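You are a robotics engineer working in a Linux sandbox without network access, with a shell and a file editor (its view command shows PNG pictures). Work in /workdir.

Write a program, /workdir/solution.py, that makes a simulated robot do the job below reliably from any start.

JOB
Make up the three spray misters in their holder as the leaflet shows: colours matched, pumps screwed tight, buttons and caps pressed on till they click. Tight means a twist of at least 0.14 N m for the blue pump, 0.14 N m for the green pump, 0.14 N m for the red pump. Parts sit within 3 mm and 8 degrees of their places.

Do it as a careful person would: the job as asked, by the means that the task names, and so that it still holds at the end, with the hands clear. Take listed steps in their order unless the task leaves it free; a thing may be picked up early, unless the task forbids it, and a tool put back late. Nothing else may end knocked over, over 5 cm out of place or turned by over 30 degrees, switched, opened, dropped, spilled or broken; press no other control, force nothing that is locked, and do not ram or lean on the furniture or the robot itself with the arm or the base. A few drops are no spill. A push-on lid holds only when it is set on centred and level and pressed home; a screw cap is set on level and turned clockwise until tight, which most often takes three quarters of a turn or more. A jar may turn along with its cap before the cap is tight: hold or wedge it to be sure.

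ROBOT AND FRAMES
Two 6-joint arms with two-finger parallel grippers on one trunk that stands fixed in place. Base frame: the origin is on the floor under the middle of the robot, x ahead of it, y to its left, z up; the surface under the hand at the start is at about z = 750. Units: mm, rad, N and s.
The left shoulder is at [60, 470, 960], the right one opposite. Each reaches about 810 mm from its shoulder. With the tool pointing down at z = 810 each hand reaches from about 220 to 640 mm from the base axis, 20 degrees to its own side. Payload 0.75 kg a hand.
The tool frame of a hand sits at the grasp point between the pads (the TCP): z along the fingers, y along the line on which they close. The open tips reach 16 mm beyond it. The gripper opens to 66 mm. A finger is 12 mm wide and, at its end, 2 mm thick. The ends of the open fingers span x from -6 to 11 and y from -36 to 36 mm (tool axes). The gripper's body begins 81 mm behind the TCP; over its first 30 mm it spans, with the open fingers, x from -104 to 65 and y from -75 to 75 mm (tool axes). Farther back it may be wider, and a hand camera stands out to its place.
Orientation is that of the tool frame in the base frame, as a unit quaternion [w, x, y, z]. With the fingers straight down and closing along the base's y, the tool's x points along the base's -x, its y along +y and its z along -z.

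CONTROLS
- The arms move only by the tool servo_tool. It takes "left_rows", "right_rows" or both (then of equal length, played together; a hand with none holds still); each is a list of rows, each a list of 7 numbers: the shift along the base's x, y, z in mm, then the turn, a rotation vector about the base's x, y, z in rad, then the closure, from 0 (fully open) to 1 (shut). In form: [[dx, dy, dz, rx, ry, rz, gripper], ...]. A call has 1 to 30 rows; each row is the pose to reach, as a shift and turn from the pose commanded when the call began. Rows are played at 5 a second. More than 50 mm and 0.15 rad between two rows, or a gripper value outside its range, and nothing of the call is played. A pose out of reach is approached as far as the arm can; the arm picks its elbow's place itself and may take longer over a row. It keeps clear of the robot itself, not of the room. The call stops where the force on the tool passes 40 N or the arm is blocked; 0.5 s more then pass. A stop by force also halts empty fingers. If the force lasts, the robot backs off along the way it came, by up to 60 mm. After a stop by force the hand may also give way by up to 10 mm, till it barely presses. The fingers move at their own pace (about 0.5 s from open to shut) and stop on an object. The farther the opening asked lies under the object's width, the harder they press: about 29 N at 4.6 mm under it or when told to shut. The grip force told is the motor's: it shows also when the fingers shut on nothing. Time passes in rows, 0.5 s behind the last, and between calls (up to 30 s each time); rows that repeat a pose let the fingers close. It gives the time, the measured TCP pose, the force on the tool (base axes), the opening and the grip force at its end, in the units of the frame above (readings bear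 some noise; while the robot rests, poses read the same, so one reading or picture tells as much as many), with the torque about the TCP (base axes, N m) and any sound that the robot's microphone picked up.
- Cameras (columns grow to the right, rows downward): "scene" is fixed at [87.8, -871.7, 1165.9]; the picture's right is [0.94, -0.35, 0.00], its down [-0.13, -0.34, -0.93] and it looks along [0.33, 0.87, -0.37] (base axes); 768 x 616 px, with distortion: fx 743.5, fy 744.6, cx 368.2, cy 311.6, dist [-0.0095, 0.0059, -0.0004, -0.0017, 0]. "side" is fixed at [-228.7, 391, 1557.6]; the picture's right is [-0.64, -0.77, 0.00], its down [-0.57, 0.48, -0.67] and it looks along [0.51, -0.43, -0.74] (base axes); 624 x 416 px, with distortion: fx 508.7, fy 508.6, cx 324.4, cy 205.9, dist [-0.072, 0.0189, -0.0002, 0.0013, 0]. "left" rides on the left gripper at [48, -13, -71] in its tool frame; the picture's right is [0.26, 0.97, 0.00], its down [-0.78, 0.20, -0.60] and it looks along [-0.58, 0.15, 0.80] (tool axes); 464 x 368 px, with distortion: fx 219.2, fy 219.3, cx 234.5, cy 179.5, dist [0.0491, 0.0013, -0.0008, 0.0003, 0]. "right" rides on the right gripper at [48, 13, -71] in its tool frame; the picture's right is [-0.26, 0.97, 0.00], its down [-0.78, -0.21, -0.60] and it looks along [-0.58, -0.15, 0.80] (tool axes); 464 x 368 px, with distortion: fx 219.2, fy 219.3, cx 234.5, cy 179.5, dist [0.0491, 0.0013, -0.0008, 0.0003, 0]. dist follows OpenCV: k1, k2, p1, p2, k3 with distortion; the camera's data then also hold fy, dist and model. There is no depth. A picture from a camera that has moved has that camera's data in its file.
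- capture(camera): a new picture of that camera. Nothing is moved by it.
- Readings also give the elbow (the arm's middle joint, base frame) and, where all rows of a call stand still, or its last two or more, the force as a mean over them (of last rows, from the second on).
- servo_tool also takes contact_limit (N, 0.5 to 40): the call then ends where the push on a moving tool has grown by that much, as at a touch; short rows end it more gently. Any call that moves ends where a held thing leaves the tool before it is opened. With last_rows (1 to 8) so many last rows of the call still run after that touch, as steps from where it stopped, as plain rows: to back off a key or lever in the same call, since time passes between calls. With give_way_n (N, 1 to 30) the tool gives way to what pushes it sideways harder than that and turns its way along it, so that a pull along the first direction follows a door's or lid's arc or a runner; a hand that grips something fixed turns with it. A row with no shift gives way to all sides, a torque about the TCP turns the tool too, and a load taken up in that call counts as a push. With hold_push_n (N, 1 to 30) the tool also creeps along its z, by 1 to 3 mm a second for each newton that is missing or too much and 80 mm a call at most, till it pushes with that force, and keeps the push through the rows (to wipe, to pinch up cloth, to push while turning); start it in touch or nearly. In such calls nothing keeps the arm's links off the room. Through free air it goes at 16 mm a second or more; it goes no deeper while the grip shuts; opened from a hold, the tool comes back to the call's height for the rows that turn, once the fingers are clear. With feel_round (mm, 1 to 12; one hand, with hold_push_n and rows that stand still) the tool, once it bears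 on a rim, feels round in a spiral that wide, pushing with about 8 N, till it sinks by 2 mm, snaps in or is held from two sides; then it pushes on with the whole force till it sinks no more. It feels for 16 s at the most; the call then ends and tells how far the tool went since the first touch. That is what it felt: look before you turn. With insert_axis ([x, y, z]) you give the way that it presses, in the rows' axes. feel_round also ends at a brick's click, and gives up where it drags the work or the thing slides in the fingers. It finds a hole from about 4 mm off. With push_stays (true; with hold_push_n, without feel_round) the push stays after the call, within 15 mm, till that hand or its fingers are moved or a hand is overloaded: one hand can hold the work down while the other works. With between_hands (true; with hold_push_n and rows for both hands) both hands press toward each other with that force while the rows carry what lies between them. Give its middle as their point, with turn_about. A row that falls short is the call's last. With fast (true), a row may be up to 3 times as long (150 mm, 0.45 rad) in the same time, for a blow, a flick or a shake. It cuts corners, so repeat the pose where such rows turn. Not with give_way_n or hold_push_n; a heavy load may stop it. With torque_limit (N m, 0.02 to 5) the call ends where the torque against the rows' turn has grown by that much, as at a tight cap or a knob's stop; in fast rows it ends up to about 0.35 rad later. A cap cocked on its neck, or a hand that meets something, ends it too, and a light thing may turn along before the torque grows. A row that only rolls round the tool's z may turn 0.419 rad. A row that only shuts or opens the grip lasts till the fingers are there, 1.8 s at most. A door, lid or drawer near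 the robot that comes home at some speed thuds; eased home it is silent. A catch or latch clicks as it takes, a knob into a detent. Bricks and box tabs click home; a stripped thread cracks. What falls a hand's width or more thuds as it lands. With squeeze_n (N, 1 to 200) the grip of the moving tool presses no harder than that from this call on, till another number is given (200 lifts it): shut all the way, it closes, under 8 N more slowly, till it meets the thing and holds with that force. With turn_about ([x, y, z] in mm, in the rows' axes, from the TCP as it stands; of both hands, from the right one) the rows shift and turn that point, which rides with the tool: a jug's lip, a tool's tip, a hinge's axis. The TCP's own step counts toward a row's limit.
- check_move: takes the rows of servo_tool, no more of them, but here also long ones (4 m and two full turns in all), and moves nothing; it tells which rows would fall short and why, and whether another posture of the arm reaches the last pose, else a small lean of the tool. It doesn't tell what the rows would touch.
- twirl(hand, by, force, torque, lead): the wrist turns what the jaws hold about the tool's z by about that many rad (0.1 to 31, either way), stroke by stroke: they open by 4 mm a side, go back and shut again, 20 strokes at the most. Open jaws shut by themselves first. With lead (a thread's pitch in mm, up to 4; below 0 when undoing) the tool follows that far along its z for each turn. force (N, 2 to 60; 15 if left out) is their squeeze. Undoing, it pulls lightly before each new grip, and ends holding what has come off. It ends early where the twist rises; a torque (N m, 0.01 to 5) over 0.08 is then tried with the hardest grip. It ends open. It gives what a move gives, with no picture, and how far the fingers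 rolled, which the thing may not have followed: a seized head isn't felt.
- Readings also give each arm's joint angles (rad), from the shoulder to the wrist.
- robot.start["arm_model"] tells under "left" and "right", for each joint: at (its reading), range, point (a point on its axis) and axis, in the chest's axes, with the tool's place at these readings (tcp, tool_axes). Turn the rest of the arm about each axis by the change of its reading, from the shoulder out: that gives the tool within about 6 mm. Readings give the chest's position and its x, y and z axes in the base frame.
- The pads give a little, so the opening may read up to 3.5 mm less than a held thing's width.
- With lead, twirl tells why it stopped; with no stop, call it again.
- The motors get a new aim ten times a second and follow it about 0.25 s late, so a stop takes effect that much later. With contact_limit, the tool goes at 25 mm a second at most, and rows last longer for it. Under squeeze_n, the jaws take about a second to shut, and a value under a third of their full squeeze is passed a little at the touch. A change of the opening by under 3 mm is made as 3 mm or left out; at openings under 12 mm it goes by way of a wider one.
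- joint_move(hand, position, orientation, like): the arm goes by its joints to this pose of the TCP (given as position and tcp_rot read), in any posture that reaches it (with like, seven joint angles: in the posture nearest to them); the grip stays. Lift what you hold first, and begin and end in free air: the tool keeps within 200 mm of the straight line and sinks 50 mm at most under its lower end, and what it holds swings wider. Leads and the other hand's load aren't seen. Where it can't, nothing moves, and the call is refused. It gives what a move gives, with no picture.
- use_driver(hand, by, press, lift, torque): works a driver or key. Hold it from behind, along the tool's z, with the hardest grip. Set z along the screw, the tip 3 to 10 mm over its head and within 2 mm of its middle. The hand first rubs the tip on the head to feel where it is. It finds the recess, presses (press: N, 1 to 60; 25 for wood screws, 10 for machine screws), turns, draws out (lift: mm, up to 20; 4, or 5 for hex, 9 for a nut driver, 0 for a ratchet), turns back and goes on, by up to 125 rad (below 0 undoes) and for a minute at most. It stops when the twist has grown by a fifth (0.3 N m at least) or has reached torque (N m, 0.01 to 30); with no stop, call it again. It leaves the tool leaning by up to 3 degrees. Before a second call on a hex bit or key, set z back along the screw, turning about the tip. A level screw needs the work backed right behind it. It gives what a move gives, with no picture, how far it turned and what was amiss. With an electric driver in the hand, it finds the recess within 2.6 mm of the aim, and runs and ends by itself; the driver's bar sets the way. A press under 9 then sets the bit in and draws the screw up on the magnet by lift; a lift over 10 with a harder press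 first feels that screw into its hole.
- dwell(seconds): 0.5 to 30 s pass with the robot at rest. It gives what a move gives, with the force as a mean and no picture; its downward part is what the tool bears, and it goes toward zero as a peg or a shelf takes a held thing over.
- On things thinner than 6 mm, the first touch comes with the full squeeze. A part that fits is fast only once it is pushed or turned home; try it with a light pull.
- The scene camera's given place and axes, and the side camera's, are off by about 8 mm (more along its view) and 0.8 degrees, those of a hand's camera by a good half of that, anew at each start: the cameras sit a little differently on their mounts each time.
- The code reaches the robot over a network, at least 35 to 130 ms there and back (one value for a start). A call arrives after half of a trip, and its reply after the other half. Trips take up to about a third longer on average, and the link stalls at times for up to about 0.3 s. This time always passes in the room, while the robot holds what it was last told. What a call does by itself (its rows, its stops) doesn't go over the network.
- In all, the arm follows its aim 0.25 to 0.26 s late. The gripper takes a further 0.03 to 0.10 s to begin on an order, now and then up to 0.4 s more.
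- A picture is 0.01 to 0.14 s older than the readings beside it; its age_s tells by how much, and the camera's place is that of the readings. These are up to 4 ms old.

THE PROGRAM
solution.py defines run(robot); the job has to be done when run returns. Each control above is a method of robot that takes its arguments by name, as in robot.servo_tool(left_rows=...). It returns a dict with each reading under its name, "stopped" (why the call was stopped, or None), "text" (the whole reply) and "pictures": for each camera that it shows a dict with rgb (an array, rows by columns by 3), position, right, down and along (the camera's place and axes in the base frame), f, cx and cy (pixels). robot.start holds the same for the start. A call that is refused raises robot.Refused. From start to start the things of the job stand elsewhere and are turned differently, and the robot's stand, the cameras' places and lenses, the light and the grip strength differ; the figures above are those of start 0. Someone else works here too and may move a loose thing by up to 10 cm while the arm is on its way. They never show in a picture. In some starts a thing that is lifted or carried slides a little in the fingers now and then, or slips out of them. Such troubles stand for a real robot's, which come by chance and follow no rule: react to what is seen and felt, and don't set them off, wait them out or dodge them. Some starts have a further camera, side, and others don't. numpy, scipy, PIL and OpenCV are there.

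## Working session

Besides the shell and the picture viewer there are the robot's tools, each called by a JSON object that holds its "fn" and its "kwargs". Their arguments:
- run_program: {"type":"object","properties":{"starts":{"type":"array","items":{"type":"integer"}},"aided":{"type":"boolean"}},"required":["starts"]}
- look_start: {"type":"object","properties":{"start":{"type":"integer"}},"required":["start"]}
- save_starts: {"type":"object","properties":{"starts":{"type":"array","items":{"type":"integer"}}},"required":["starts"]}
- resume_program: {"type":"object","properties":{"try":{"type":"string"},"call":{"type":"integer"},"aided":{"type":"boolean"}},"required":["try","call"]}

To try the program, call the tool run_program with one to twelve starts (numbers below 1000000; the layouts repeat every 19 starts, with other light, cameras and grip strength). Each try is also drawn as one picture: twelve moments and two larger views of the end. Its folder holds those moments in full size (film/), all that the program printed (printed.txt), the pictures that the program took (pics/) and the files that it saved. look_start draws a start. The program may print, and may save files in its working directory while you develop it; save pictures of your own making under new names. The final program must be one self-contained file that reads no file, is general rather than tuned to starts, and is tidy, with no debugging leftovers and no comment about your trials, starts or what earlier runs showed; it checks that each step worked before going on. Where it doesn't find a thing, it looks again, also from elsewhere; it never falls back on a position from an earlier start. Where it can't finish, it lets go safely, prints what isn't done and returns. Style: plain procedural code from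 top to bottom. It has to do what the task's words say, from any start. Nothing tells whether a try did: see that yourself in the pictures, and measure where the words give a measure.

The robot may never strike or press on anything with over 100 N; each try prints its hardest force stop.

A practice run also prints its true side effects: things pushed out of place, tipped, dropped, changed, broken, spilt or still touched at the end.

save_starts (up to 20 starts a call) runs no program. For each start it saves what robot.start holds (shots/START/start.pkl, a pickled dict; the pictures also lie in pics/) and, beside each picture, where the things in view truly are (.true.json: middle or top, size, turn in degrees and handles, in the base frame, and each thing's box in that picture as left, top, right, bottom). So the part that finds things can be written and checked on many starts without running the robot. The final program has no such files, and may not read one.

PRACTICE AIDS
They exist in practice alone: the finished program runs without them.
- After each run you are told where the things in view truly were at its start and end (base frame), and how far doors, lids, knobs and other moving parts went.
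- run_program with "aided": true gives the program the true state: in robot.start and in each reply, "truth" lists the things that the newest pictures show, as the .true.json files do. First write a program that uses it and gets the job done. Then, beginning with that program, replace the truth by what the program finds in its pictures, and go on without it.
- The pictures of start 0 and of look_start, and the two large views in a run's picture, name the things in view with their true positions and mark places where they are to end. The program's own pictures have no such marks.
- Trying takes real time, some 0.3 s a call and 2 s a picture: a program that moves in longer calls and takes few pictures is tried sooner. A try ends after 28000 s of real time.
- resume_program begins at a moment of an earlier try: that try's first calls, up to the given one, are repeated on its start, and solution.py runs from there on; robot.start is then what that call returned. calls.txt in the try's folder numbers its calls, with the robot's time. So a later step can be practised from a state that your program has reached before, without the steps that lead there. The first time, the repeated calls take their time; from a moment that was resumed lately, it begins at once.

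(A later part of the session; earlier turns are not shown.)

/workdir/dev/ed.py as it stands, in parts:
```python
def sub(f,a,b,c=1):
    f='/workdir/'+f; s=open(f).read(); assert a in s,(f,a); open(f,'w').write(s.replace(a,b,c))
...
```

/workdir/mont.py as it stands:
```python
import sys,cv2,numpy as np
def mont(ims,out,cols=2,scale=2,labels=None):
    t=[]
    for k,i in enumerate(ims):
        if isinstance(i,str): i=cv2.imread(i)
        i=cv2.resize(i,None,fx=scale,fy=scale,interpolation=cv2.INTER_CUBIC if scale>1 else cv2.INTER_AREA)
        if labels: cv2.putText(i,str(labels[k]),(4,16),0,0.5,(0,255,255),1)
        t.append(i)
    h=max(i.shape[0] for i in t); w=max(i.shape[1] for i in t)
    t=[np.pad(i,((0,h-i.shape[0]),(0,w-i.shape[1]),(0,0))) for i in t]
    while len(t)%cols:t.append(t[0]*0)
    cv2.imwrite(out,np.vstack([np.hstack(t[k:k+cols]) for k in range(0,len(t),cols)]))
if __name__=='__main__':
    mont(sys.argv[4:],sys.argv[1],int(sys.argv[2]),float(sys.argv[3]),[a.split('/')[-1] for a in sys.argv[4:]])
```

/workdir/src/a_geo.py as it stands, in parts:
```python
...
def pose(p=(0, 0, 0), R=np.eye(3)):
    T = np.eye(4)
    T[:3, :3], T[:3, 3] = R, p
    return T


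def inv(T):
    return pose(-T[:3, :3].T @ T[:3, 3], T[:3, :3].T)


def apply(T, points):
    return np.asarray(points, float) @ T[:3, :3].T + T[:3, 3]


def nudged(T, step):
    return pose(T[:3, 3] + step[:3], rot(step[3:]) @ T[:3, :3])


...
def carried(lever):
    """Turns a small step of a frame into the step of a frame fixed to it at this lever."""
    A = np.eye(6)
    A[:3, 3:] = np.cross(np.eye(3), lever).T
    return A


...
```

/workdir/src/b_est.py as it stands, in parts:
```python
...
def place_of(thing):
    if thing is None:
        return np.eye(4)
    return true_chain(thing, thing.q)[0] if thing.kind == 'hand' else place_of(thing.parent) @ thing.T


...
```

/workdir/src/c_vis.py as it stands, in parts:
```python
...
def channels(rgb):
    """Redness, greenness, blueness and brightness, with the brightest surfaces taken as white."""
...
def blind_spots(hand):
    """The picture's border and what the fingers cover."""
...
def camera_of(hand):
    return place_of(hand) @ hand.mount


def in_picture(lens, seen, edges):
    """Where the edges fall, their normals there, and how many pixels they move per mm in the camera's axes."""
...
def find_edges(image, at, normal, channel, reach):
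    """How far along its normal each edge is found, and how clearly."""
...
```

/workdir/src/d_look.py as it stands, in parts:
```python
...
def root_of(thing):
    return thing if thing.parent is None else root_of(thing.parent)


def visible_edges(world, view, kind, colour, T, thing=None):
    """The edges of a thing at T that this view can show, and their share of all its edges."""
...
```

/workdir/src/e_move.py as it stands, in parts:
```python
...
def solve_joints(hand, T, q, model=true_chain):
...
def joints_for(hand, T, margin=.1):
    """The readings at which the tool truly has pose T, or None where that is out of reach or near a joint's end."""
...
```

View /workdir/v/a.png

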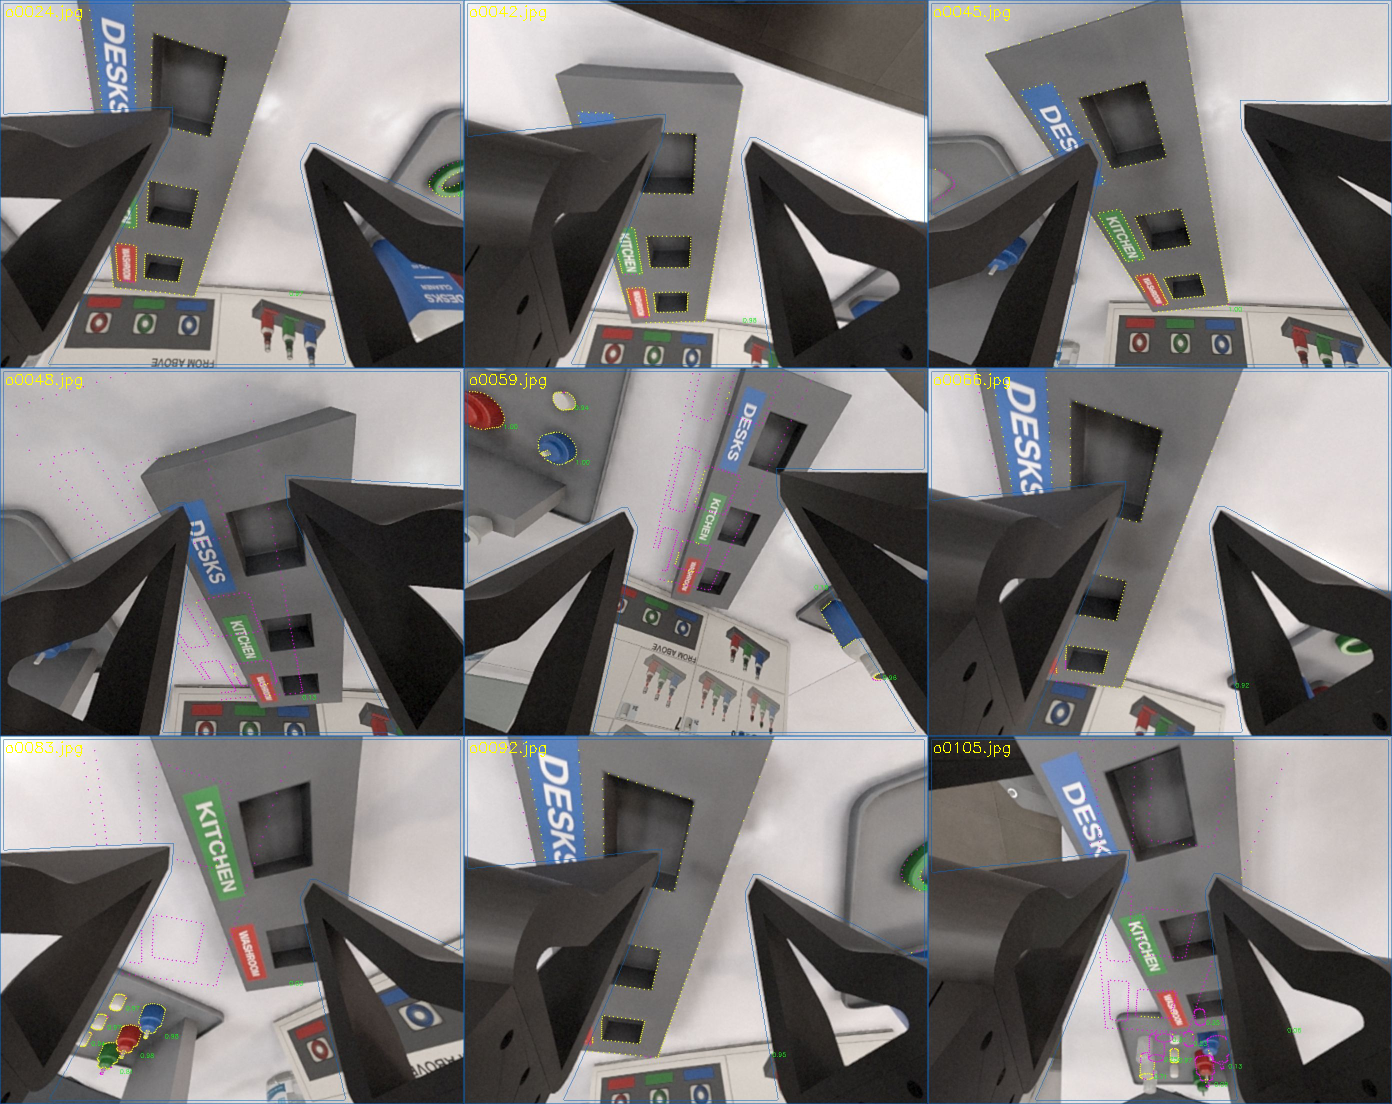

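View /workdir/v/b.png

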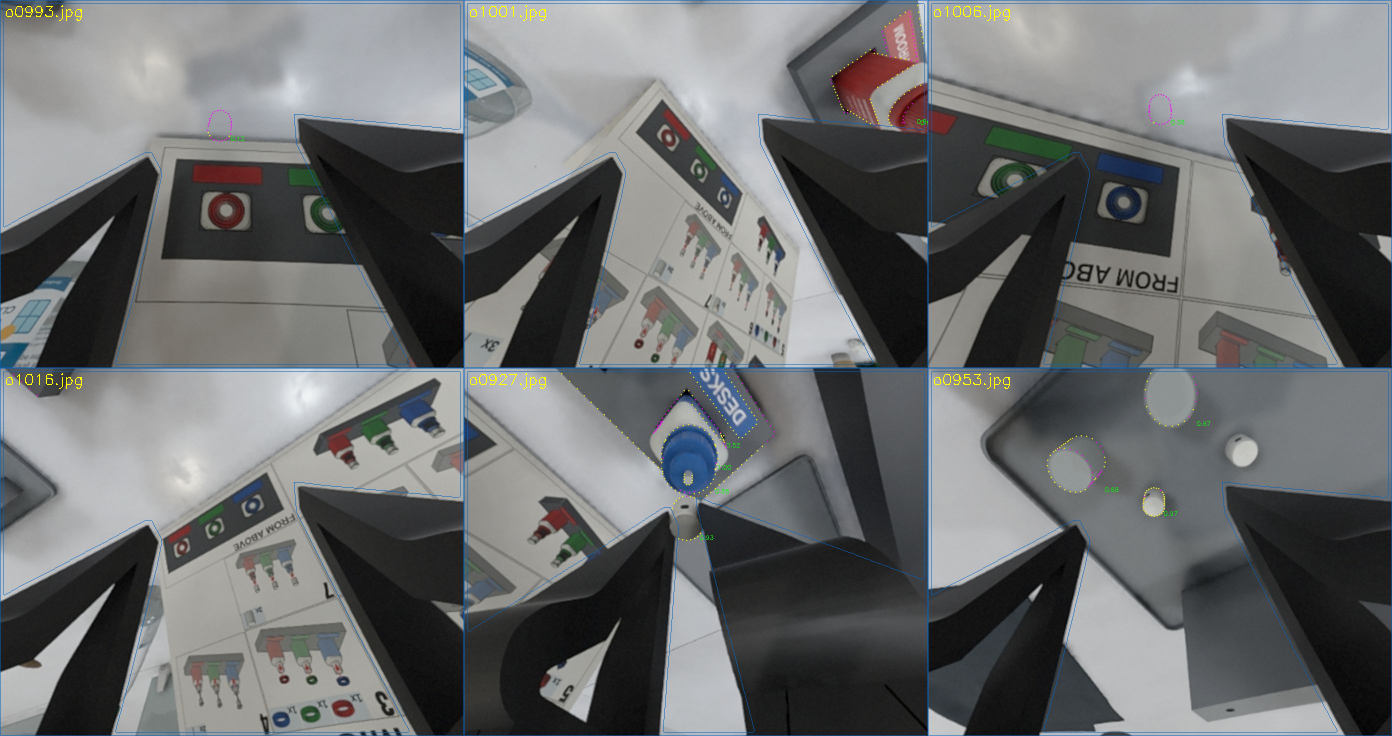

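View /workdir/runs/015_start8/film.png

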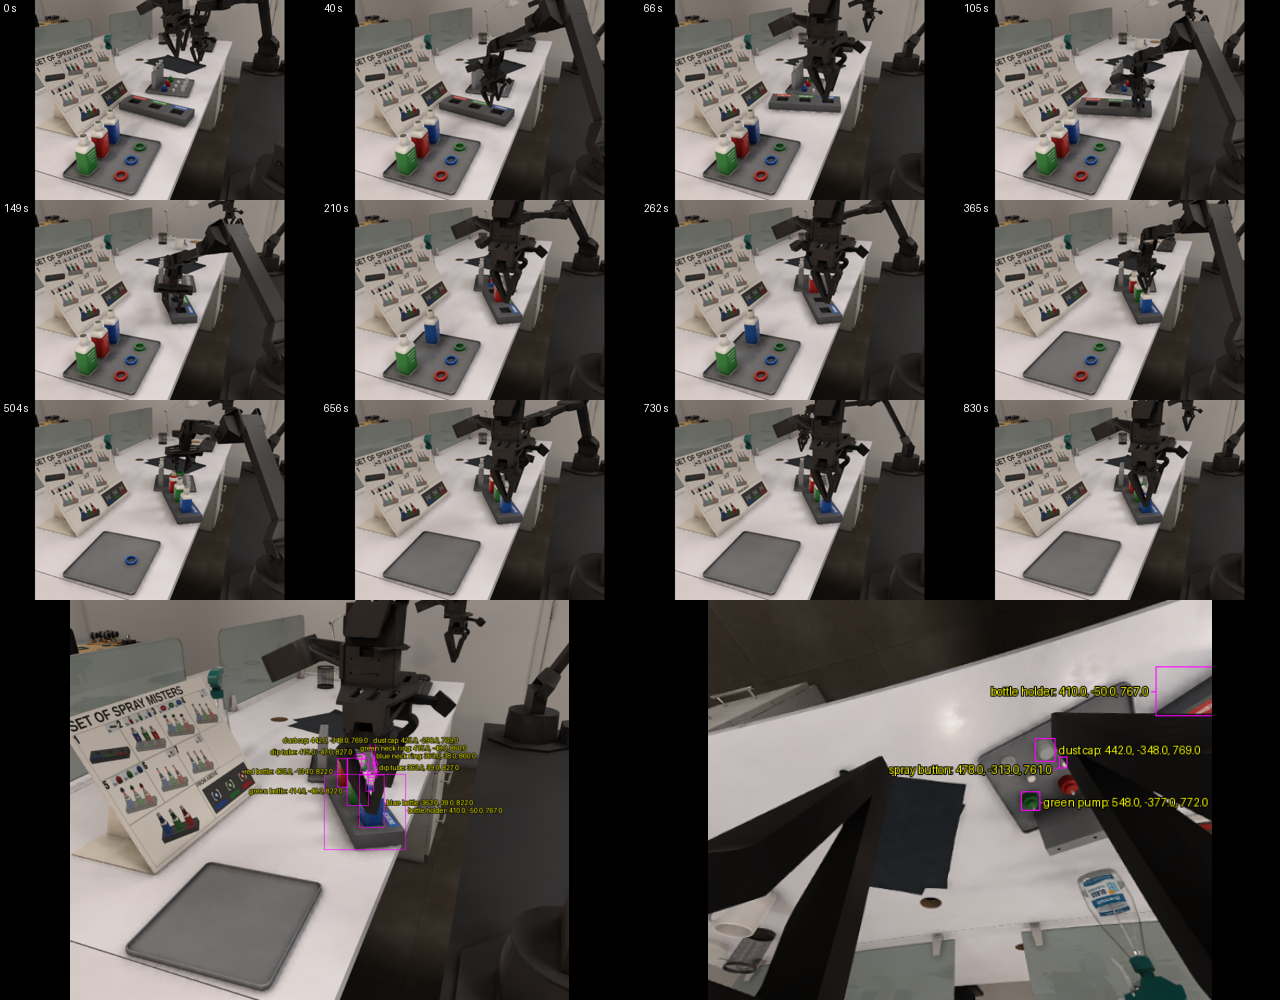

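```bash
cd /workdir; awk -F'[][]' '$2>=184 && $2<=304' runs/015_start13/log.txt | cut -c1-200; echo; awk -F'[][]' '$2>=662 && $2<=700' runs/015_start8/log.txt | cut -c1-200; echo;  awk -F'[][]' '$2>=731 && $2<=800' runs/015_start13/log.txt | cut -c1-200; awk -F'[][]' '$2>=392 && $2<=410' runs/015_start10/log.txt | cut -c1-200
```

```text
[185] look l [444.8 484.  778.7] rinR:0.85 rinB:0.70 
[189] gap 34.3
[190] look l [443.7 483.6 772.3] rinR:0.84 rinB:0.67 gap 34.3 held p=[ 2.7 -0.1  8. ] ax=[-0.7 -0.5]
[192] look l [441.7 483.8 795.9] rinR:0.96 rinB:0.80 gap 34.3 held p=[ 2.8 -0.2  7.8] ax=[-0.8 -0.7]
[194] look l [308.6 -50.3 919.1] rinR:0.92 botR:0.89 cap:0.88 gap 34.3 held p=[ 2.8 -0.2  7.8] ax=[-0.8 -0.8]
[196] look l [313.2 -46.2 914.8] rinR:0.90 botR:0.96 cap:0.90 gap 34.3 held p=[ 2.8 -0.3  7.8] ax=[-0.8 -0.9]
[203] look l [312.6 -45.8 904.4] rinR:0.81 botR:0.89 cap:0.85 gap 34.3 held p=[ 2.8 -0.3  7.8] ax=[-0.8 -0.9]
[206] look l [312.3 -45.3 900.3] rinR:0.94 botR:0.96 cap:0.89 gap 34.3 held p=[ 2.8 -0.3  7.7] ax=[-0.9 -1. ]
[211]    step [  0.   -0.1 -23.9] drop 3.0 went -0.1 behind 11.6 F [0.1 1.8 4.3]
[212]    step [ -0.1   0.6 -24. ] drop 3.0 went 0.2 behind 13.9 F [ 1.4 -3.1  6. ]
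[213]    step [ -0.6   1.6 -23.8] drop 3.0 went 2.0 behind 14.5 F [ 3.8 -7.8 10. ]
[214]    step [ -0.9   0.9 -21.8] drop 3.0 went -0.7 behind 17.7 F [-3.   8.5  6. ]
[215]    step [ -0.2   0.1 -22.5] drop 3.0 went 0.2 behind 20.1 F [-0.8  3.5  8.1]
[215] LOWERED rinR 22.3 [-0.8  3.5  8.1]
[220] look l [311.9 -44.7 918.1] rinR:0.90 botR:0.89 cap:0.83 gap 34.3 held p=[ 2.8 -0.3  7.7] ax=[-0.9 -1. ]
[223] look l [312.1 -45.4 910.1] rinR:0.88 botR:0.93 cap:0.86 gap 34.3 held p=[ 2.8 -0.3  7.7] ax=[-1.  -1.1]
[226] look l [311.4 -43.9 899.8] rinR:0.94 botR:0.85 cap:0.91 gap 34.3 held p=[ 2.8 -0.3  7.7] ax=[-1.  -1.1]
[227] look l [311.4 -43.8 899.9] rinR:0.94 botR:0.89 cap:0.88 gap 34.3 held p=[ 2.8 -0.3  7.7] ax=[-1.1 -1.1]
[232]    step [ -0.5   0.5 -22.8] drop 3.0 went 0.4 behind 10.6 F [ 4.1 -8.7  8.6]
[232] LOWERED rinR 22.5 [ 4.1 -8.7  8.6]
[237] look l [313.1 -46.5 930.6] rinR:0.90 botR:0.94 cap:0.89 gap 34.3 held p=[ 2.8 -0.3  7.7] ax=[-1.1 -1.1]
[239] look l [311.8 -43.3 912.7] rinR:0.92 botR:0.86 cap:0.88 gap 34.3 held p=[ 2.8 -0.3  7.7] ax=[-1.1 -1.1]
[242]    step [  0.7   0.6 -37.9] drop 3.3 went -3.9 behind 12.5 F [-4.5 10.9 -2.6]
[243]    step [ -0.1   1.1 -41.8] drop 4.4 went 5.3 behind 11.0 F [0.3 0.1 0. ]
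[245] look l [312.5 -42.9 904.4] rinR:0.81 botR:0.96 cap:0.89 gap 34.3 held p=[ 2.8 -0.3  7.7] ax=[-1.1 -1.1]
[249] look l [312.5 -43.3 901.7] rinR:0.91 botR:0.93 cap:0.85 gap 34.3 held p=[ 2.8 -0.3  7.7] ax=[-1.1 -1.1]
[254] LOWERED rinR 18.8 [ 2.3 -6.  10.1]
[259] look l [312.8 -44.7 919.5] rinR:0.81 botR:0.89 cap:0.93 gap 34.3 held p=[ 3.6 -0.3  7.7] ax=[14.4 -1.3]
[261] look l [312.1 -43.2 907.9] rinR:0.86 botR:0.86 cap:0.89 gap 34.3 held p=[ 3.5 -0.3  8. ] ax=[15.  -1.2]
[264] look l [311.7 -42.7 903.5] rinR:0.88 botR:0.89 cap:0.91 gap 34.3 held p=[ 3.5 -0.2  8.1] ax=[15.4 -1. ]
[266] look l [311.6 -42.8 902.8] rinR:0.90 botR:0.96 cap:0.87 gap 34.3 held p=[ 3.5 -0.2  8.2] ax=[15.8 -0.9]
[270]    step [ -0.7  -0.  -22.6] drop 3.0 went -5.3 behind 11.0 F [-2.   4.3  0.5]
[272]    step [  0.7   0.2 -22.4] drop 3.0 went -1.8 behind 12.3 F [-3.3  5.9  1.1]
[273]    step [  1.4  -1.1 -24.2] drop 3.0 went 0.0 behind 14.8 F [-1.1  1.1  3. ]
[274]    step [  1.1  -0.7 -24.1] drop 3.0 went 0.8 behind 16.6 F [-1.9  2.5  3.1]
[275]    step [  0.6  -1.4 -23.4] drop 3.0 went 1.3 behind 17.9 F [-0.4 -0.1  8. ]
[276]    step [  0.3  -0.3 -22. ] drop 3.0 went 0.0 behind 20.4 F [ 0.6 -0.1  8.8]
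[276] LOWERED rinR 22.0 [ 0.6 -0.1  8.8]
[279] look l [308.  -37.  918.8] rinR:0.78 botR:0.95 gap 34.2 held p=[ 3.  -0.2  7.7] ax=[ 5.6 -0.9]
[282] look l [312.6 -41.7 914.2] rinR:0.86 botR:0.89 cap:1.00 gap 34.2 held p=[ 2.8 -0.2  7.6] ax=[ 4.5 -1.2]
[286] look l [311.2 -42.8 905.1] rinR:0.92 botR:1.00 cap:0.93 gap 34.2 held p=[ 2.8 -0.3  7.5] ax=[ 4.  -1.3]
[290] look l [313.2 -43.3 903. ] rinR:0.94 botR:0.93 cap:0.93 gap 34.2 held p=[ 2.8 -0.3  7.5] ax=[ 3.9 -1.3]
[300] LOWERED rinR -2.5 [ 5.9 -9.2  6.4]
[304] look l [304.9 -30.  902.3] botR:0.94 rinR:0.83 cap:0.95 
[304] SEATED rinR 1.0 0.2 ([313.0, -45.0, 860.0], -173.0, 0, [856.0, 865.0])
[304] CHECKPOINT ring1
[304] plan rinG 1 left [-18.4   0. ]

[662] look r [421.8 -58.2 929.1] tub:0.93 botG:0.90 rinG:0.88 hol:0.80 botR:0.96 
[662] SEATED tub 0.0 3.2 ([415.0, -47.0, 827.0], -57.0, 0, [770.0, 885.0])
[662] CHECKPOINT tube0
[662] plan tub 0 right [11.7 10. ]
[664] look r [ 608.3 -359.2  936.8] tub:0.83 
[668] look r [ 607.1 -359.1  913.1] tub:0.74 
[673] look r [ 607.2 -359.   894.5] tub:0.68 
[677] gap 0.3
[678] SETBACK red tube the fingers have missed it
[682] look r [ 570.1 -364.2  967.9] pumG:0.13 pumR:0.00 
[682] plan tub 0 right [11.4 10. ]
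[684] look r [ 607.7 -358.9  934.8] tub:0.85 
[688] look r [ 606.7 -359.3  911.8] tub:0.72 
[692] look r [ 606.4 -359.2  896.9] tub:0.68 
[697] gap 20.3

[731] LOWERED pumG 5.7 [3.9 9.6 9.2]
[735] look r [299.4  50.8 926. ] pumG:0.90 botG:0.90 rinG:0.63 hol:0.73 
[735] SEATED pumG 0.3 6.9 ([302.0, 54.0, 892.0], -39.0, 0, [874.0, 911.0])
[737] look r [300.4  56.  913.6] pumG:0.86 botG:0.87 rinG:0.66 hol:0.72 
[742] look r [300.6  56.1 898.4] pumG:0.79 botG:0.90 rinG:0.81 hol:0.71 
[746] look r [303.8  51.7 879.8] pumG:0.80 botG:0.82 rinG:0.96 hol:0.78 rinR:0.71 
[746] TWIRL t: 991.2 fingers rolled: 4.992 strokes: 3 [  0.    0.4 108.9] [  3.2  -5.  -13.2] 0
[748] look r [301.8  54.7 908.5] pumG:0.88 botG:0.87 rinG:0.69 hol:0.72 
[751] look r [300.6  55.4 885.6] pumG:0.76 botG:0.95 rinG:0.96 hol:0.70 
[752] STOPPED twirl the arm has no room for the strokes | t: 1031.4 fingers rolled: 2.81 strokes: 5 stopped: the arm has no room for the strokes
[753] look r [300.6  58.5 891.7] pumG:0.59 botG:0.86 rinG:0.57 hol:0.74 
[753] TWIRL t: 1031.4 fingers rolled: 2.81 strokes: 5 stopped: the arm has no room for the strokes [  0.1   0.4 108.6] [ 0.   1.7 -1. ] 0
[756] look r [302.9  57.2 910.4] pumG:0.85 botG:0.85 rinG:0.58 hol:0.72 
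[762] look r [300.6  55.9 892.6] pumG:0.75 botG:0.90 rinG:0.77 hol:0.69 
[769] look r [304.8  53.8 869.1] rinG:0.74 botG:0.93 pumG:0.79 hol:0.72 rinR:0.74 
[769] TWIRL t: 1128.7 fingers rolled: 4.66 strokes: 6 [  0.    0.4 106.4] [  3.4  -4.3 -21.4] 0
[771] look r [304.   57.6 909.5] pumG:0.85 botG:0.85 rinG:0.83 hol:0.77 
[774] look r [301.4  57.  888. ] pumG:0.71 botG:0.89 rinG:0.96 hol:0.73 
[775] STOPPED twirl the arm has no room for the strokes | t: 1165.7 fingers rolled: 2.705 strokes: 5 stopped: the arm has no room for the strokes
[776] look r [301.5  61.  873.7] botG:0.87 rinG:0.09 pumG:0.71 
[776] TWIRL t: 1165.7 fingers rolled: 2.705 strokes: 5 stopped: the arm has no room for the strokes [  0.1   0.3 107.7] [  0.3   3.1 -18.2] 0
[778] look r [303.8  59.3 911.1] pumG:0.82 botG:0.87 rinG:0.78 hol:0.73 
[783] look r [301.5  57.  895.8] pumG:0.79 botG:0.90 rinG:0.96 hol:0.71 
[787] STOPPED twirl the twist at the wrist rose to the torque asked for | t: 1212.0 fingers rolled: 1.222 strokes: 3 stopped: the twist at the wrist rose to the torque asked for
[788] look r [302.   57.7 896.2] pumG:0.86 botG:0.85 rinG:1.00 hol:0.83 
[788] TWIRL t: 1212.0 fingers rolled: 1.222 strokes: 3 stopped: the twist at the wrist rose to the torque asked for [ -0.    0.4 105.1] [0.9 0.4 7. ] 1
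[790] look r [301.5  56.4 902.7] pumG:0.85 botG:0.85 rinG:1.00 hol:0.73 
[794] look r [300.6  57.4 893.1] pumG:0.86 botG:0.85 rinG:0.91 hol:0.69 
[797] STOPPED twirl the twist at the wrist rose to the torque asked for | t: 1240.2 fingers rolled: 0.873 strokes: 2 stopped: the twist at the wrist rose to the torque asked for
[798] look r [300.1  58.3 889.5] pumG:0.84 botG:0.97 rinG:0.87 hol:0.75 
[798] TWIRL t: 1240.2 fingers rolled: 0.873 strokes: 2 stopped: the twist at the wrist rose to the torque asked for [ -0.    0.3 104.6] [-0.8  1.2  0.7] 2
[800] look r [301.5  55.7 922.5] pumG:0.95 botG:0.85 rinG:0.78 hol:0.74 
[800] CHECKPOINT pump0
[800] plan pumR 0 right [359.8   0. ]
[392] look r [ 299.8 -128.2  907.7] botG:0.88 rinG:0.88 hol:0.77 
[392] SEATED rinG 0.3 0.4 ([299.0, -124.0, 860.0], -113.0, 0, [856.0, 865.0])
[392] CHECKPOINT ring2
[395] look l [238.2 146.8 963.4] hol:0.80 botB:0.94 botG:0.78 rinG:0.95 botR:0.64 rinR:0.95 
[395] plan rinB 2 left [-54.8   0. ]
[397] look l [263.  181.6 822.7] rinB:0.00 
[399] look l [262.  181.9 807.1] rinB:0.00 
[399] SETBACK blue ring it is not where it was
[403] look l [242.9 211.5 968.1] botB:1.00 
[403] plan rinB 2 left [-48.2   0. ]
[405] look l [342.  153.4 816.6] rinB:0.83 
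[409] look l [341. 156. 792.] rinB:0.88 
```

```bash
cd /workdir; R=runs/015_start13; python mont.py v/a.png 3 0.5 $(ls $R/o02*.jpg | head -6); R=runs/015_start10; python mont.py v/b.png 3 0.5 $R/o0395.jpg $R/o0397.jpg $R/o0399.jpg $R/o0403.jpg $R/o0405.jpg $(ls runs/015_start8/o067*.jpg | head -1); head -30 runs/015_start13/calls.txt | cut -c1-200; cat shots/0/pics/*right.true.json | head -50
```

```text
1 2.8 s servo_tool
2 5.3 s servo_tool
3 5.5 s capture
4 8.1 s servo_tool
5 8.3 s capture
6 10.6 s servo_tool
7 10.7 s capture
8 13.6 s servo_tool
9 13.8 s capture
10 16.2 s servo_tool
11 16.4 s capture
12 21.9 s servo_tool
13 25.1 s servo_tool
14 25.3 s capture
15 27.9 s servo_tool
16 28.1 s capture
17 30.4 s servo_tool
18 30.5 s capture
19 33.4 s servo_tool
20 33.5 s capture
21 36.0 s servo_tool
22 36.1 s capture
23 41.9 s servo_tool
24 42.0 s capture
25 43.3 s servo_tool
26 44.4 s servo_tool
27 44.6 s capture
28 45.7 s servo_tool
29 46.8 s servo_tool
30 47.9 s servo_tool
{"time_s": 0.0, "things": [{"name": "bottle holder", "centre": [334.0, -25.0, 767.0], "size": [310.0, 100.0, 34.0], "yaw": -71.0, "tilt": 0, "foot_top_z": [750.0, 784.0], "box": [227, -21, 478, 128]}, {"name": "blue bottle", "centre": [417.0, 226.0, 814.0], "size": [48.0, 38.0, 120.0], "yaw": -85.0, "tilt": 0, "foot_top_z": [754.0, 874.0]}, {"name": "blue neck ring", "centre": [322.0, 308.0, 758.0], "size": [36.0, 36.0, 9.0], "yaw": -93.0, "tilt": 0, "foot_top_z": [754.0, 763.0]}, {"name": "dip tube", "centre": [437.0, -297.0, 818.0], "size": [23.0, 23.0, 115.0], "yaw": -89.0, "tilt": 0, "foot_top_z": [760.0, 875.0], "box": [168, 160, 180, 177]}, {"name": "green bottle", "centre": [426.0, 378.0, 814.0], "size": [48.0, 38.0, 120.0], "yaw": -99.0, "tilt": 0, "foot_top_z": [754.0, 874.0]}, {"name": "green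 neck ring", "centre": [318.0, 238.0, 758.0], "size": [36.0, 36.0, 9.0], "yaw": -93.0, "tilt": 0, "foot_top_z": [754.0, 763.0]}, {"name": "dip tube", "centre": [439.0, -357.0, 818.0], "size": [23.0, 23.0, 115.0], "yaw": -89.0, "tilt": 0, "foot_top_z": [760.0, 875.0]}, {"name": "red bottle", "centre": [422.0, 302.0, 814.0], "size": [48.0, 38.0, 120.0], "yaw": -90.0, "tilt": 0, "foot_top_z": [754.0, 874.0]}, {"name": "red neck ring", "centre": [326.0, 378.0, 758.0], "size": [36.0, 36.0, 9.0], "yaw": -93.0, "tilt": 0, "foot_top_z": [754.0, 763.0]}, {"name": "dip tube", "centre": [440.0, -417.0, 818.0], "size": [23.0, 23.0, 115.0], "yaw": -89.0, "tilt": 0, "foot_top_z": [760.0, 875.0], "box": [98, 173, 117, 188]}, {"name": "blue pump", "centre": [382.0, -289.0, 772.0], "size": [30.0, 30.0, 37.0], "yaw": -89.0, "tilt": 0, "foot_top_z": [754.0, 791.0], "box": [171, 102, 190, 122]}, {"name": "spray button", "centre": [334.0, -290.0, 761.0], "size": [14.0, 14.0, 15.0], "yaw": -89.0, "tilt": 0, "foot_top_z": [754.0, 769.0], "box": [165, 79, 175, 91]}, {"name": "dust cap", "centre": [290.0, -313.0, 769.0], "size": [24.0, 24.0, 30.0], "yaw": -89.0, "tilt": 0, "foot_top_z": [754.0, 783.0], "box": [133, 50, 156, 71]}, {"name": "green pump", "centre": [385.0, -428.0, 772.0], "size": [30.0, 30.0, 37.0], "yaw": -89.0, "tilt": 0, "foot_top_z": [754.0, 791.0], "box": [102, 118, 124, 137]}, {"name": "spray button", "centre": [335.0, -350.0, 761.0], "size": [14.0, 14.0, 15.0], "yaw": -89.0, "tilt": 0, "foot_top_z": [754.0, 769.0], "box": [133, 87, 145, 98]}, {"name": "dust cap", "centre": [292.0, -373.0, 769.0], "size": [24.0, 24.0, 30.0], "yaw": -89.0, "tilt": 0, "foot_top_z": [754.0, 783.0], "box": [99, 58, 123, 79]}]}
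```

View /workdir/v/a.png

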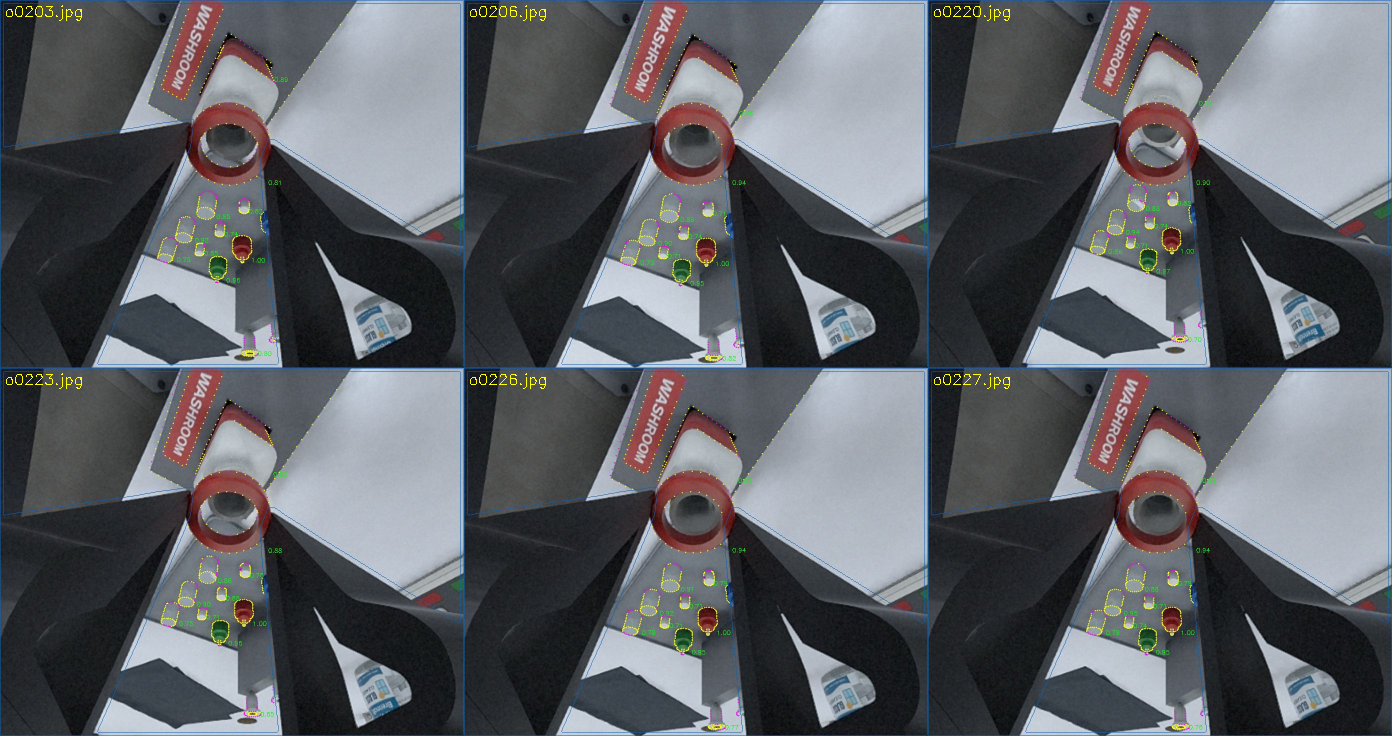

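View /workdir/v/b.png

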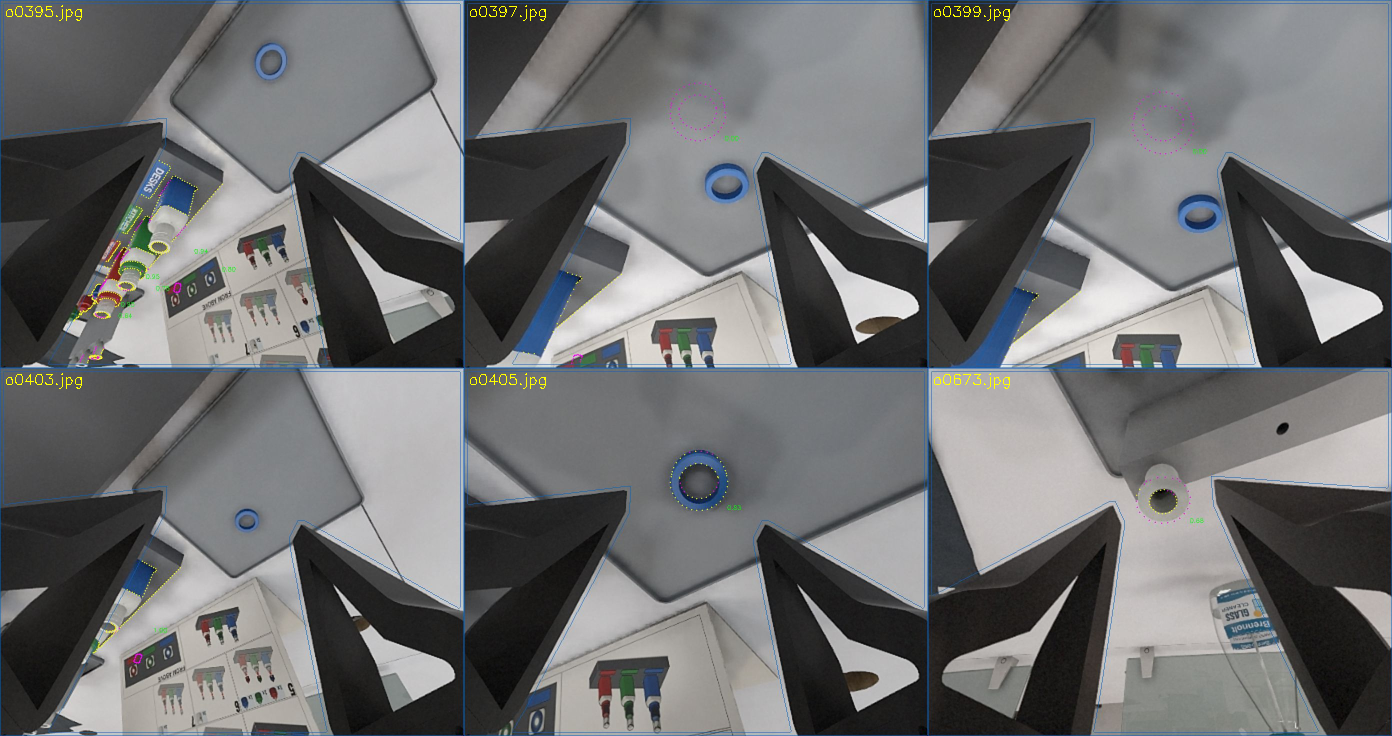

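```bash
cd /workdir; ls runs/015_start13/pics | wc -l; ls runs/015_start13/pics | head -8; cat runs/015_start13/pics/$(ls runs/015_start13/pics | grep json | grep -v true | sed -n 20p); cat dev/off.py dev/ed.py; du -sh runs; df -h /workdir | tail -1
```

```text
486
000_left.json
000_left.png
000_right.json
000_right.png
000_scene.json
000_scene.png
000_side.json
000_side.png
{"position": [489.6, 398.1, 967.5], "right": [-0.2495, 0.9684, 0.0034], "down": [0.7871, 0.2007, 0.5832], "along": [0.5641, 0.1482, -0.8123], "f": 219.2, "cx": 234.5, "cy": 179.5, "fy": 219.3, "dist": [0.0491, 0.0013, -0.0008, 0.0003, 0], "model": "radial", "age_s": 0.033}import pickle,sys,glob
src=''.join(open(f).read() for f in sorted(glob.glob('/workdir/src/[a-z]_*.py')))+open('/workdir/dev/common.py').read()
exec(src)
class Fake:
    Refused=Exception
    def __init__(s,i): s.start=pickle.load(open(f'/workdir/shots/{i}/start.pkl','rb'))
def sub(f,a,b,c=1):
    f='/workdir/'+f; s=open(f).read(); assert a in s,(f,a); open(f,'w').write(s.replace(a,b,c))
def block(f,a,b,new):
    f='/workdir/'+f; s=open(f).read(); i=s.index(a); j=s.index(b,i+1) if b else len(s); open(f,'w').write(s[:i]+new+s[j:])
864M	runs
/dev/vda        252G  2.7G   79G   4% /
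```

```bash
cd /workdir; cat > dev/replay.py <<'EOF'
exec(open('/workdir/dev/off.py').read())
import json, os
def pics_of(run):
    calls = [l.split() for l in open(run + '/calls.txt')]
    caps = [int(c[0]) for c in calls if c[3].startswith('capture')]
    files = sorted(f for f in glob.glob(run + '/pics/*.png') if not os.path.basename(f).startswith('000'))
    assert len(files) == len(caps), (len(files), len(caps))
    return dict(zip(caps, files))
def view_of(w, f, gap=None):
    hand = w.hands['right' in os.path.basename(f)]
    j = json.load(open(f[:-4] + '.json'))
    cam = pose(j['position'], Rotation.from_matrix(np.transpose([j['right'], j['down'], j['along']])).as_matrix())
    l = hand.lens
    nominal = inv(hand.tool) @ pose(l['position'], Rotation.from_matrix(np.transpose([l['right'], l['down'], l['along']])).as_matrix())
    T = cam @ inv(nominal)
    q = joints_for(hand, T, -.2)
    hand.q = solve_joints(hand, T, q if q is not None else hand.q, chain)
    if gap: hand.gap = gap
    rgb = cv2.imread(f)[..., ::-1].copy()
    return Record(hand=hand, rgb=rgb, image=channels(rgb), blind=blind_spots(hand))
def checkpoints(run):
    return sorted(((pickle.load(open(f, 'rb'))[1], f) for f in glob.glob(run + '/ck_*.pkl')))
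EOF
cat > dev/t_bias.py <<'EOF'
exec(open('/workdir/dev/replay.py').read())
from collections import defaultdict
def label(kind, e):
    if kind == 'holder': return 'holder ' + ('label' if e[9] < 3 else 'rim' if abs(e[0]) > 150 or abs(e[1]) > 49 else 'pocket')
    if kind == 'bottle' and e[9] < 3: return 'sleeve ' + ('side' if abs(e[5]) > .5 else 'top' if e[2] > 40 else 'foot')
    if abs(e[5]) > .5: return f'{kind} side r{np.hypot(*e[:2]):.0f}'
    return f'{kind} r{np.hypot(*e[:2]):.1f} z{e[2]:.1f}'
for run in sys.argv[1:]:
    pics = pics_of(run); names = {}; H = np.zeros((80, 80)); g = np.zeros(80); cnt = defaultdict(int)
    cks = checkpoints(run)
    for n, f in cks[2:]:
        for m in [n] + [k for k in pics if k > n][3:7]:
            if m not in pics: continue
            w = pickle.load(open(f, 'rb'))[0]
            h = w.hands['right' in os.path.basename(pics[m])]
            v = view_of(w, pics[m], None if m == n else 40)
            if m != n:
                v.blind[110:230, 170:300] = 1
                continue
            for t in w.things:
                if t.kind == 'bottle' and t.parent is w.holder: t.T[2, 3] = 12.
            cam = camera_of(h)
            ts = [t for t in w.things if root_of(t) is w.holder]
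            near = min((t for t in ts if t.kind == 'bottle'), key=lambda t: np.linalg.norm(place_of(t)[:2, 3] - place_of(h)[:2, 3]))
            ts = [w.holder, near] + [t for t in ts if t.parent is near]
            prior = np.r_[[4.] * 3, [.02] * 3, 1, 1, .01, .004, .004, .03]
            x = np.zeros(12)
            for reach in 4, 3, 2, 2:
                rows, res, wt, lab = [], [], [], []
                for t in ts:
                    T = place_of(t); E, sh = visible_edges(w, v, t.kind, t.colour, T, t)
                    if len(E) < 5: continue
                    P0 = place_of(near)[:3, 3]; C0 = cam[:3, 3]
                    if t is not w.holder: T = nudged(T, carried(T[:3, 3] - P0) @ x[6:])
                    T = nudged(T, carried(T[:3, 3] - C0) @ x[:6])
                    at, nr, gain = in_picture(h.lens, inv(cam) @ T, E); gain = gain @ cam[:3, :3].T
                    miss, clear = find_edges(v.image, at, nr, E[:, 9], reach)
                    P = apply(T, E[:, :3])
                    J = np.c_[gain, np.cross(P - C0, gain), np.c_[gain, np.cross(P - P0, gain)] * (t is not w.holder)]
                    rows.append(np.c_[J, (gain * (E[:, 6:9] @ T[:3, :3].T)).sum(1)]); res.append(miss + J @ x); wt.append(clear * E[:, 10] / (1 + (2 * miss / reach) ** 2) / .5 ** 2)
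                    lab += [label(t.kind, e) for e in E]
                A, r, W = np.vstack(rows), np.concatenate(res), np.concatenate(wt); J = A[:, :12]
                N = J.T * W @ J + np.diag(1 / prior ** 2); x = np.linalg.solve(N, J.T * W @ r)
            if sum(l.startswith('holder') for l in lab) < 60: continue
            B = np.zeros((len(r), 80))
            for i, l in enumerate(lab): B[i, names.setdefault(l, len(names))] = A[i, 12]; cnt[l] += W[i] > 1
            K = np.linalg.solve(N, J.T * W @ B)
            H += B.T * W @ B - (B.T * W @ J) @ K; g += B.T * W @ r - K.T @ (J.T * W @ r)
    C = np.linalg.inv(H + np.eye(80) / .7 ** 2); d = C @ g
    print(run)
    for l, i in sorted(names.items()): print(f'  {l:26s} {d[i]:+.2f} +-{C[i, i] ** .5:.2f} n={cnt[l]}')
EOF
export OMP_NUM_THREADS=1; for s in 13 10 8; do python dev/t_bias.py runs/015_start$s > v/bias$s.txt; done; cat v/bias13.txt; cat v/bias10.txt v/bias8.txt
```

```text
runs/015_start8
  bottle r12.0 z120.0        -0.13 +-0.08 n=29
  bottle r8.9 z120.0         -0.23 +-0.03 n=134
  bottle r9.0 z120.0         -0.18 +-0.10 n=10
  holder label               +0.09 +-0.02 n=442
  holder pocket              -0.42 +-0.03 n=226
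  holder rim                 +0.10 +-0.04 n=274
  ring r12.4 z0.0            +0.02 +-0.11 n=10
  ring r12.4 z7.3            +0.05 +-0.06 n=39
  ring r17.5 z7.3            +0.49 +-0.37 n=1
  ring r17.6 z0.0            -0.05 +-0.06 n=57
  ring r17.6 z7.3            +0.21 +-0.06 n=44
  ring side r18              +0.08 +-0.07 n=20
  sleeve side                +0.25 +-0.07 n=132
  sleeve top                 -0.99 +-0.26 n=79
  tube r11.5 z114.5          +0.06 +-0.09 n=25
  tube r5.9 z114.5           -0.21 +-0.05 n=48Traceback (most recent call last):
  File "/workdir/dev/t_bias.py", line 42, in <module>
    A, r, W = np.vstack(rows), np.concatenate(res), np.concatenate(wt); J = A[:, :12]
              ~~~~~~~~~^^^^^^
    return _nx.concatenate(arrs, 0, dtype=dtype, casting=casting)
           ~~~~~~~~~~~~~~~^^^^^^^^^^^^^^^^^^^^^^^^^^^^^^^^^^^^^^^
ValueError: need at least one array to concatenate
Traceback (most recent call last):
  File "/workdir/dev/t_bias.py", line 42, in <module>
    A, r, W = np.vstack(rows), np.concatenate(res), np.concatenate(wt); J = A[:, :12]
              ~~~~~~~~~^^^^^^
ValueError: need at least one array to concatenate
```

```bash
cd /workdir; python - <<'EOF'
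exec(open('dev/ed.py').read())
sub('dev/t_bias.py',"                A, r, W = np.vstack(rows)","                if not rows: break\n                A, r, W = np.vstack(rows)")
sub('dev/t_bias.py',"for m in [n] + [k for k in pics if k > n][3:7]:","for m in [n] + [k for k in pics if k < n][-12:] * ('pump' in f and 'pump2' not in f or 'button2' in f):")
sub('dev/t_bias.py',"""            if m != n:
                v.blind[110:230, 170:300] = 1
                continue
""","""            if m != n and m < n - 35: continue
""")
sub('dev/t_bias.py',"None if m == n else 40","None if m == n else 38")
EOF
export OMP_NUM_THREADS=1; for s in 13 10; do python dev/t_bias.py runs/015_start$s; done
```

```text
runs/015_start13
  bottle r12.0 z120.0        +0.15 +-0.12 n=5
  bottle r8.9 z120.0         -0.09 +-0.07 n=38
  bottle r9.0 z120.0         -0.31 +-0.48 n=0
  holder label               +0.06 +-0.01 n=1481
  holder pocket              -0.54 +-0.02 n=582
  holder rim                 +0.13 +-0.03 n=958
  pump r10.0 z26.8           +0.20 +-0.12 n=7
  pump r14.7 z18.2           +0.43 +-0.03 n=139
  pump r2.0 z36.7            +0.20 +-0.06 n=38
  pump r9.9 z26.8            +0.19 +-0.05 n=76
  pump side r15              +0.39 +-0.04 n=52
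  pump side r2               -0.01 +-0.03 n=77
  ring r12.4 z0.0            -0.13 +-0.14 n=13
  ring r12.4 z7.3            -0.12 +-0.08 n=25
  ring r17.5 z0.0            +0.05 +-0.10 n=9
  ring r17.5 z7.3            +0.31 +-0.18 n=4
  ring r17.6 z0.0            +0.17 +-0.04 n=183
  ring r17.6 z7.3            +0.18 +-0.03 n=137
  ring side r18              +0.15 +-0.04 n=74
  sleeve side                +0.38 +-0.04 n=434
  sleeve top                 -1.35 +-0.28 n=348
  tube r11.5 z114.5          +0.11 +-0.06 n=75
  tube r5.9 z114.5           -0.19 +-0.06 n=51
runs/015_start10
  bottle r12.0 z120.0        -0.15 +-0.11 n=27
  bottle r8.9 z120.0         -0.26 +-0.10 n=22
  bottle r9.0 z120.0         -0.22 +-0.32 n=1
  holder label               +0.09 +-0.01 n=2177
  holder pocket              -0.52 +-0.02 n=631
  holder rim                 +0.02 +-0.02 n=1252
  pump r10.0 z26.8           +0.15 +-0.11 n=10
  pump r14.7 z18.2           +0.20 +-0.03 n=168
  pump r2.0 z36.7            +0.16 +-0.06 n=47
  pump r9.9 z26.8            +0.06 +-0.05 n=100
  pump side r15              +0.26 +-0.04 n=54
  pump side r2               -0.01 +-0.02 n=87
  ring r12.4 z0.0            -0.52 +-0.12 n=18
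  ring r12.4 z7.3            -0.36 +-0.06 n=57
  ring r17.5 z0.0            +0.13 +-0.10 n=10
  ring r17.5 z7.3            +0.01 +-0.14 n=6
  ring r17.6 z0.0            +0.17 +-0.04 n=200
  ring r17.6 z7.3            +0.18 +-0.03 n=175
  ring side r18              +0.17 +-0.04 n=76
  sleeve side                +0.42 +-0.04 n=442
  sleeve top                 -1.35 +-0.23 n=309
  tube r11.5 z114.5          -0.14 +-0.06 n=68
  tube r5.9 z114.5           -0.43 +-0.06 n=39
```

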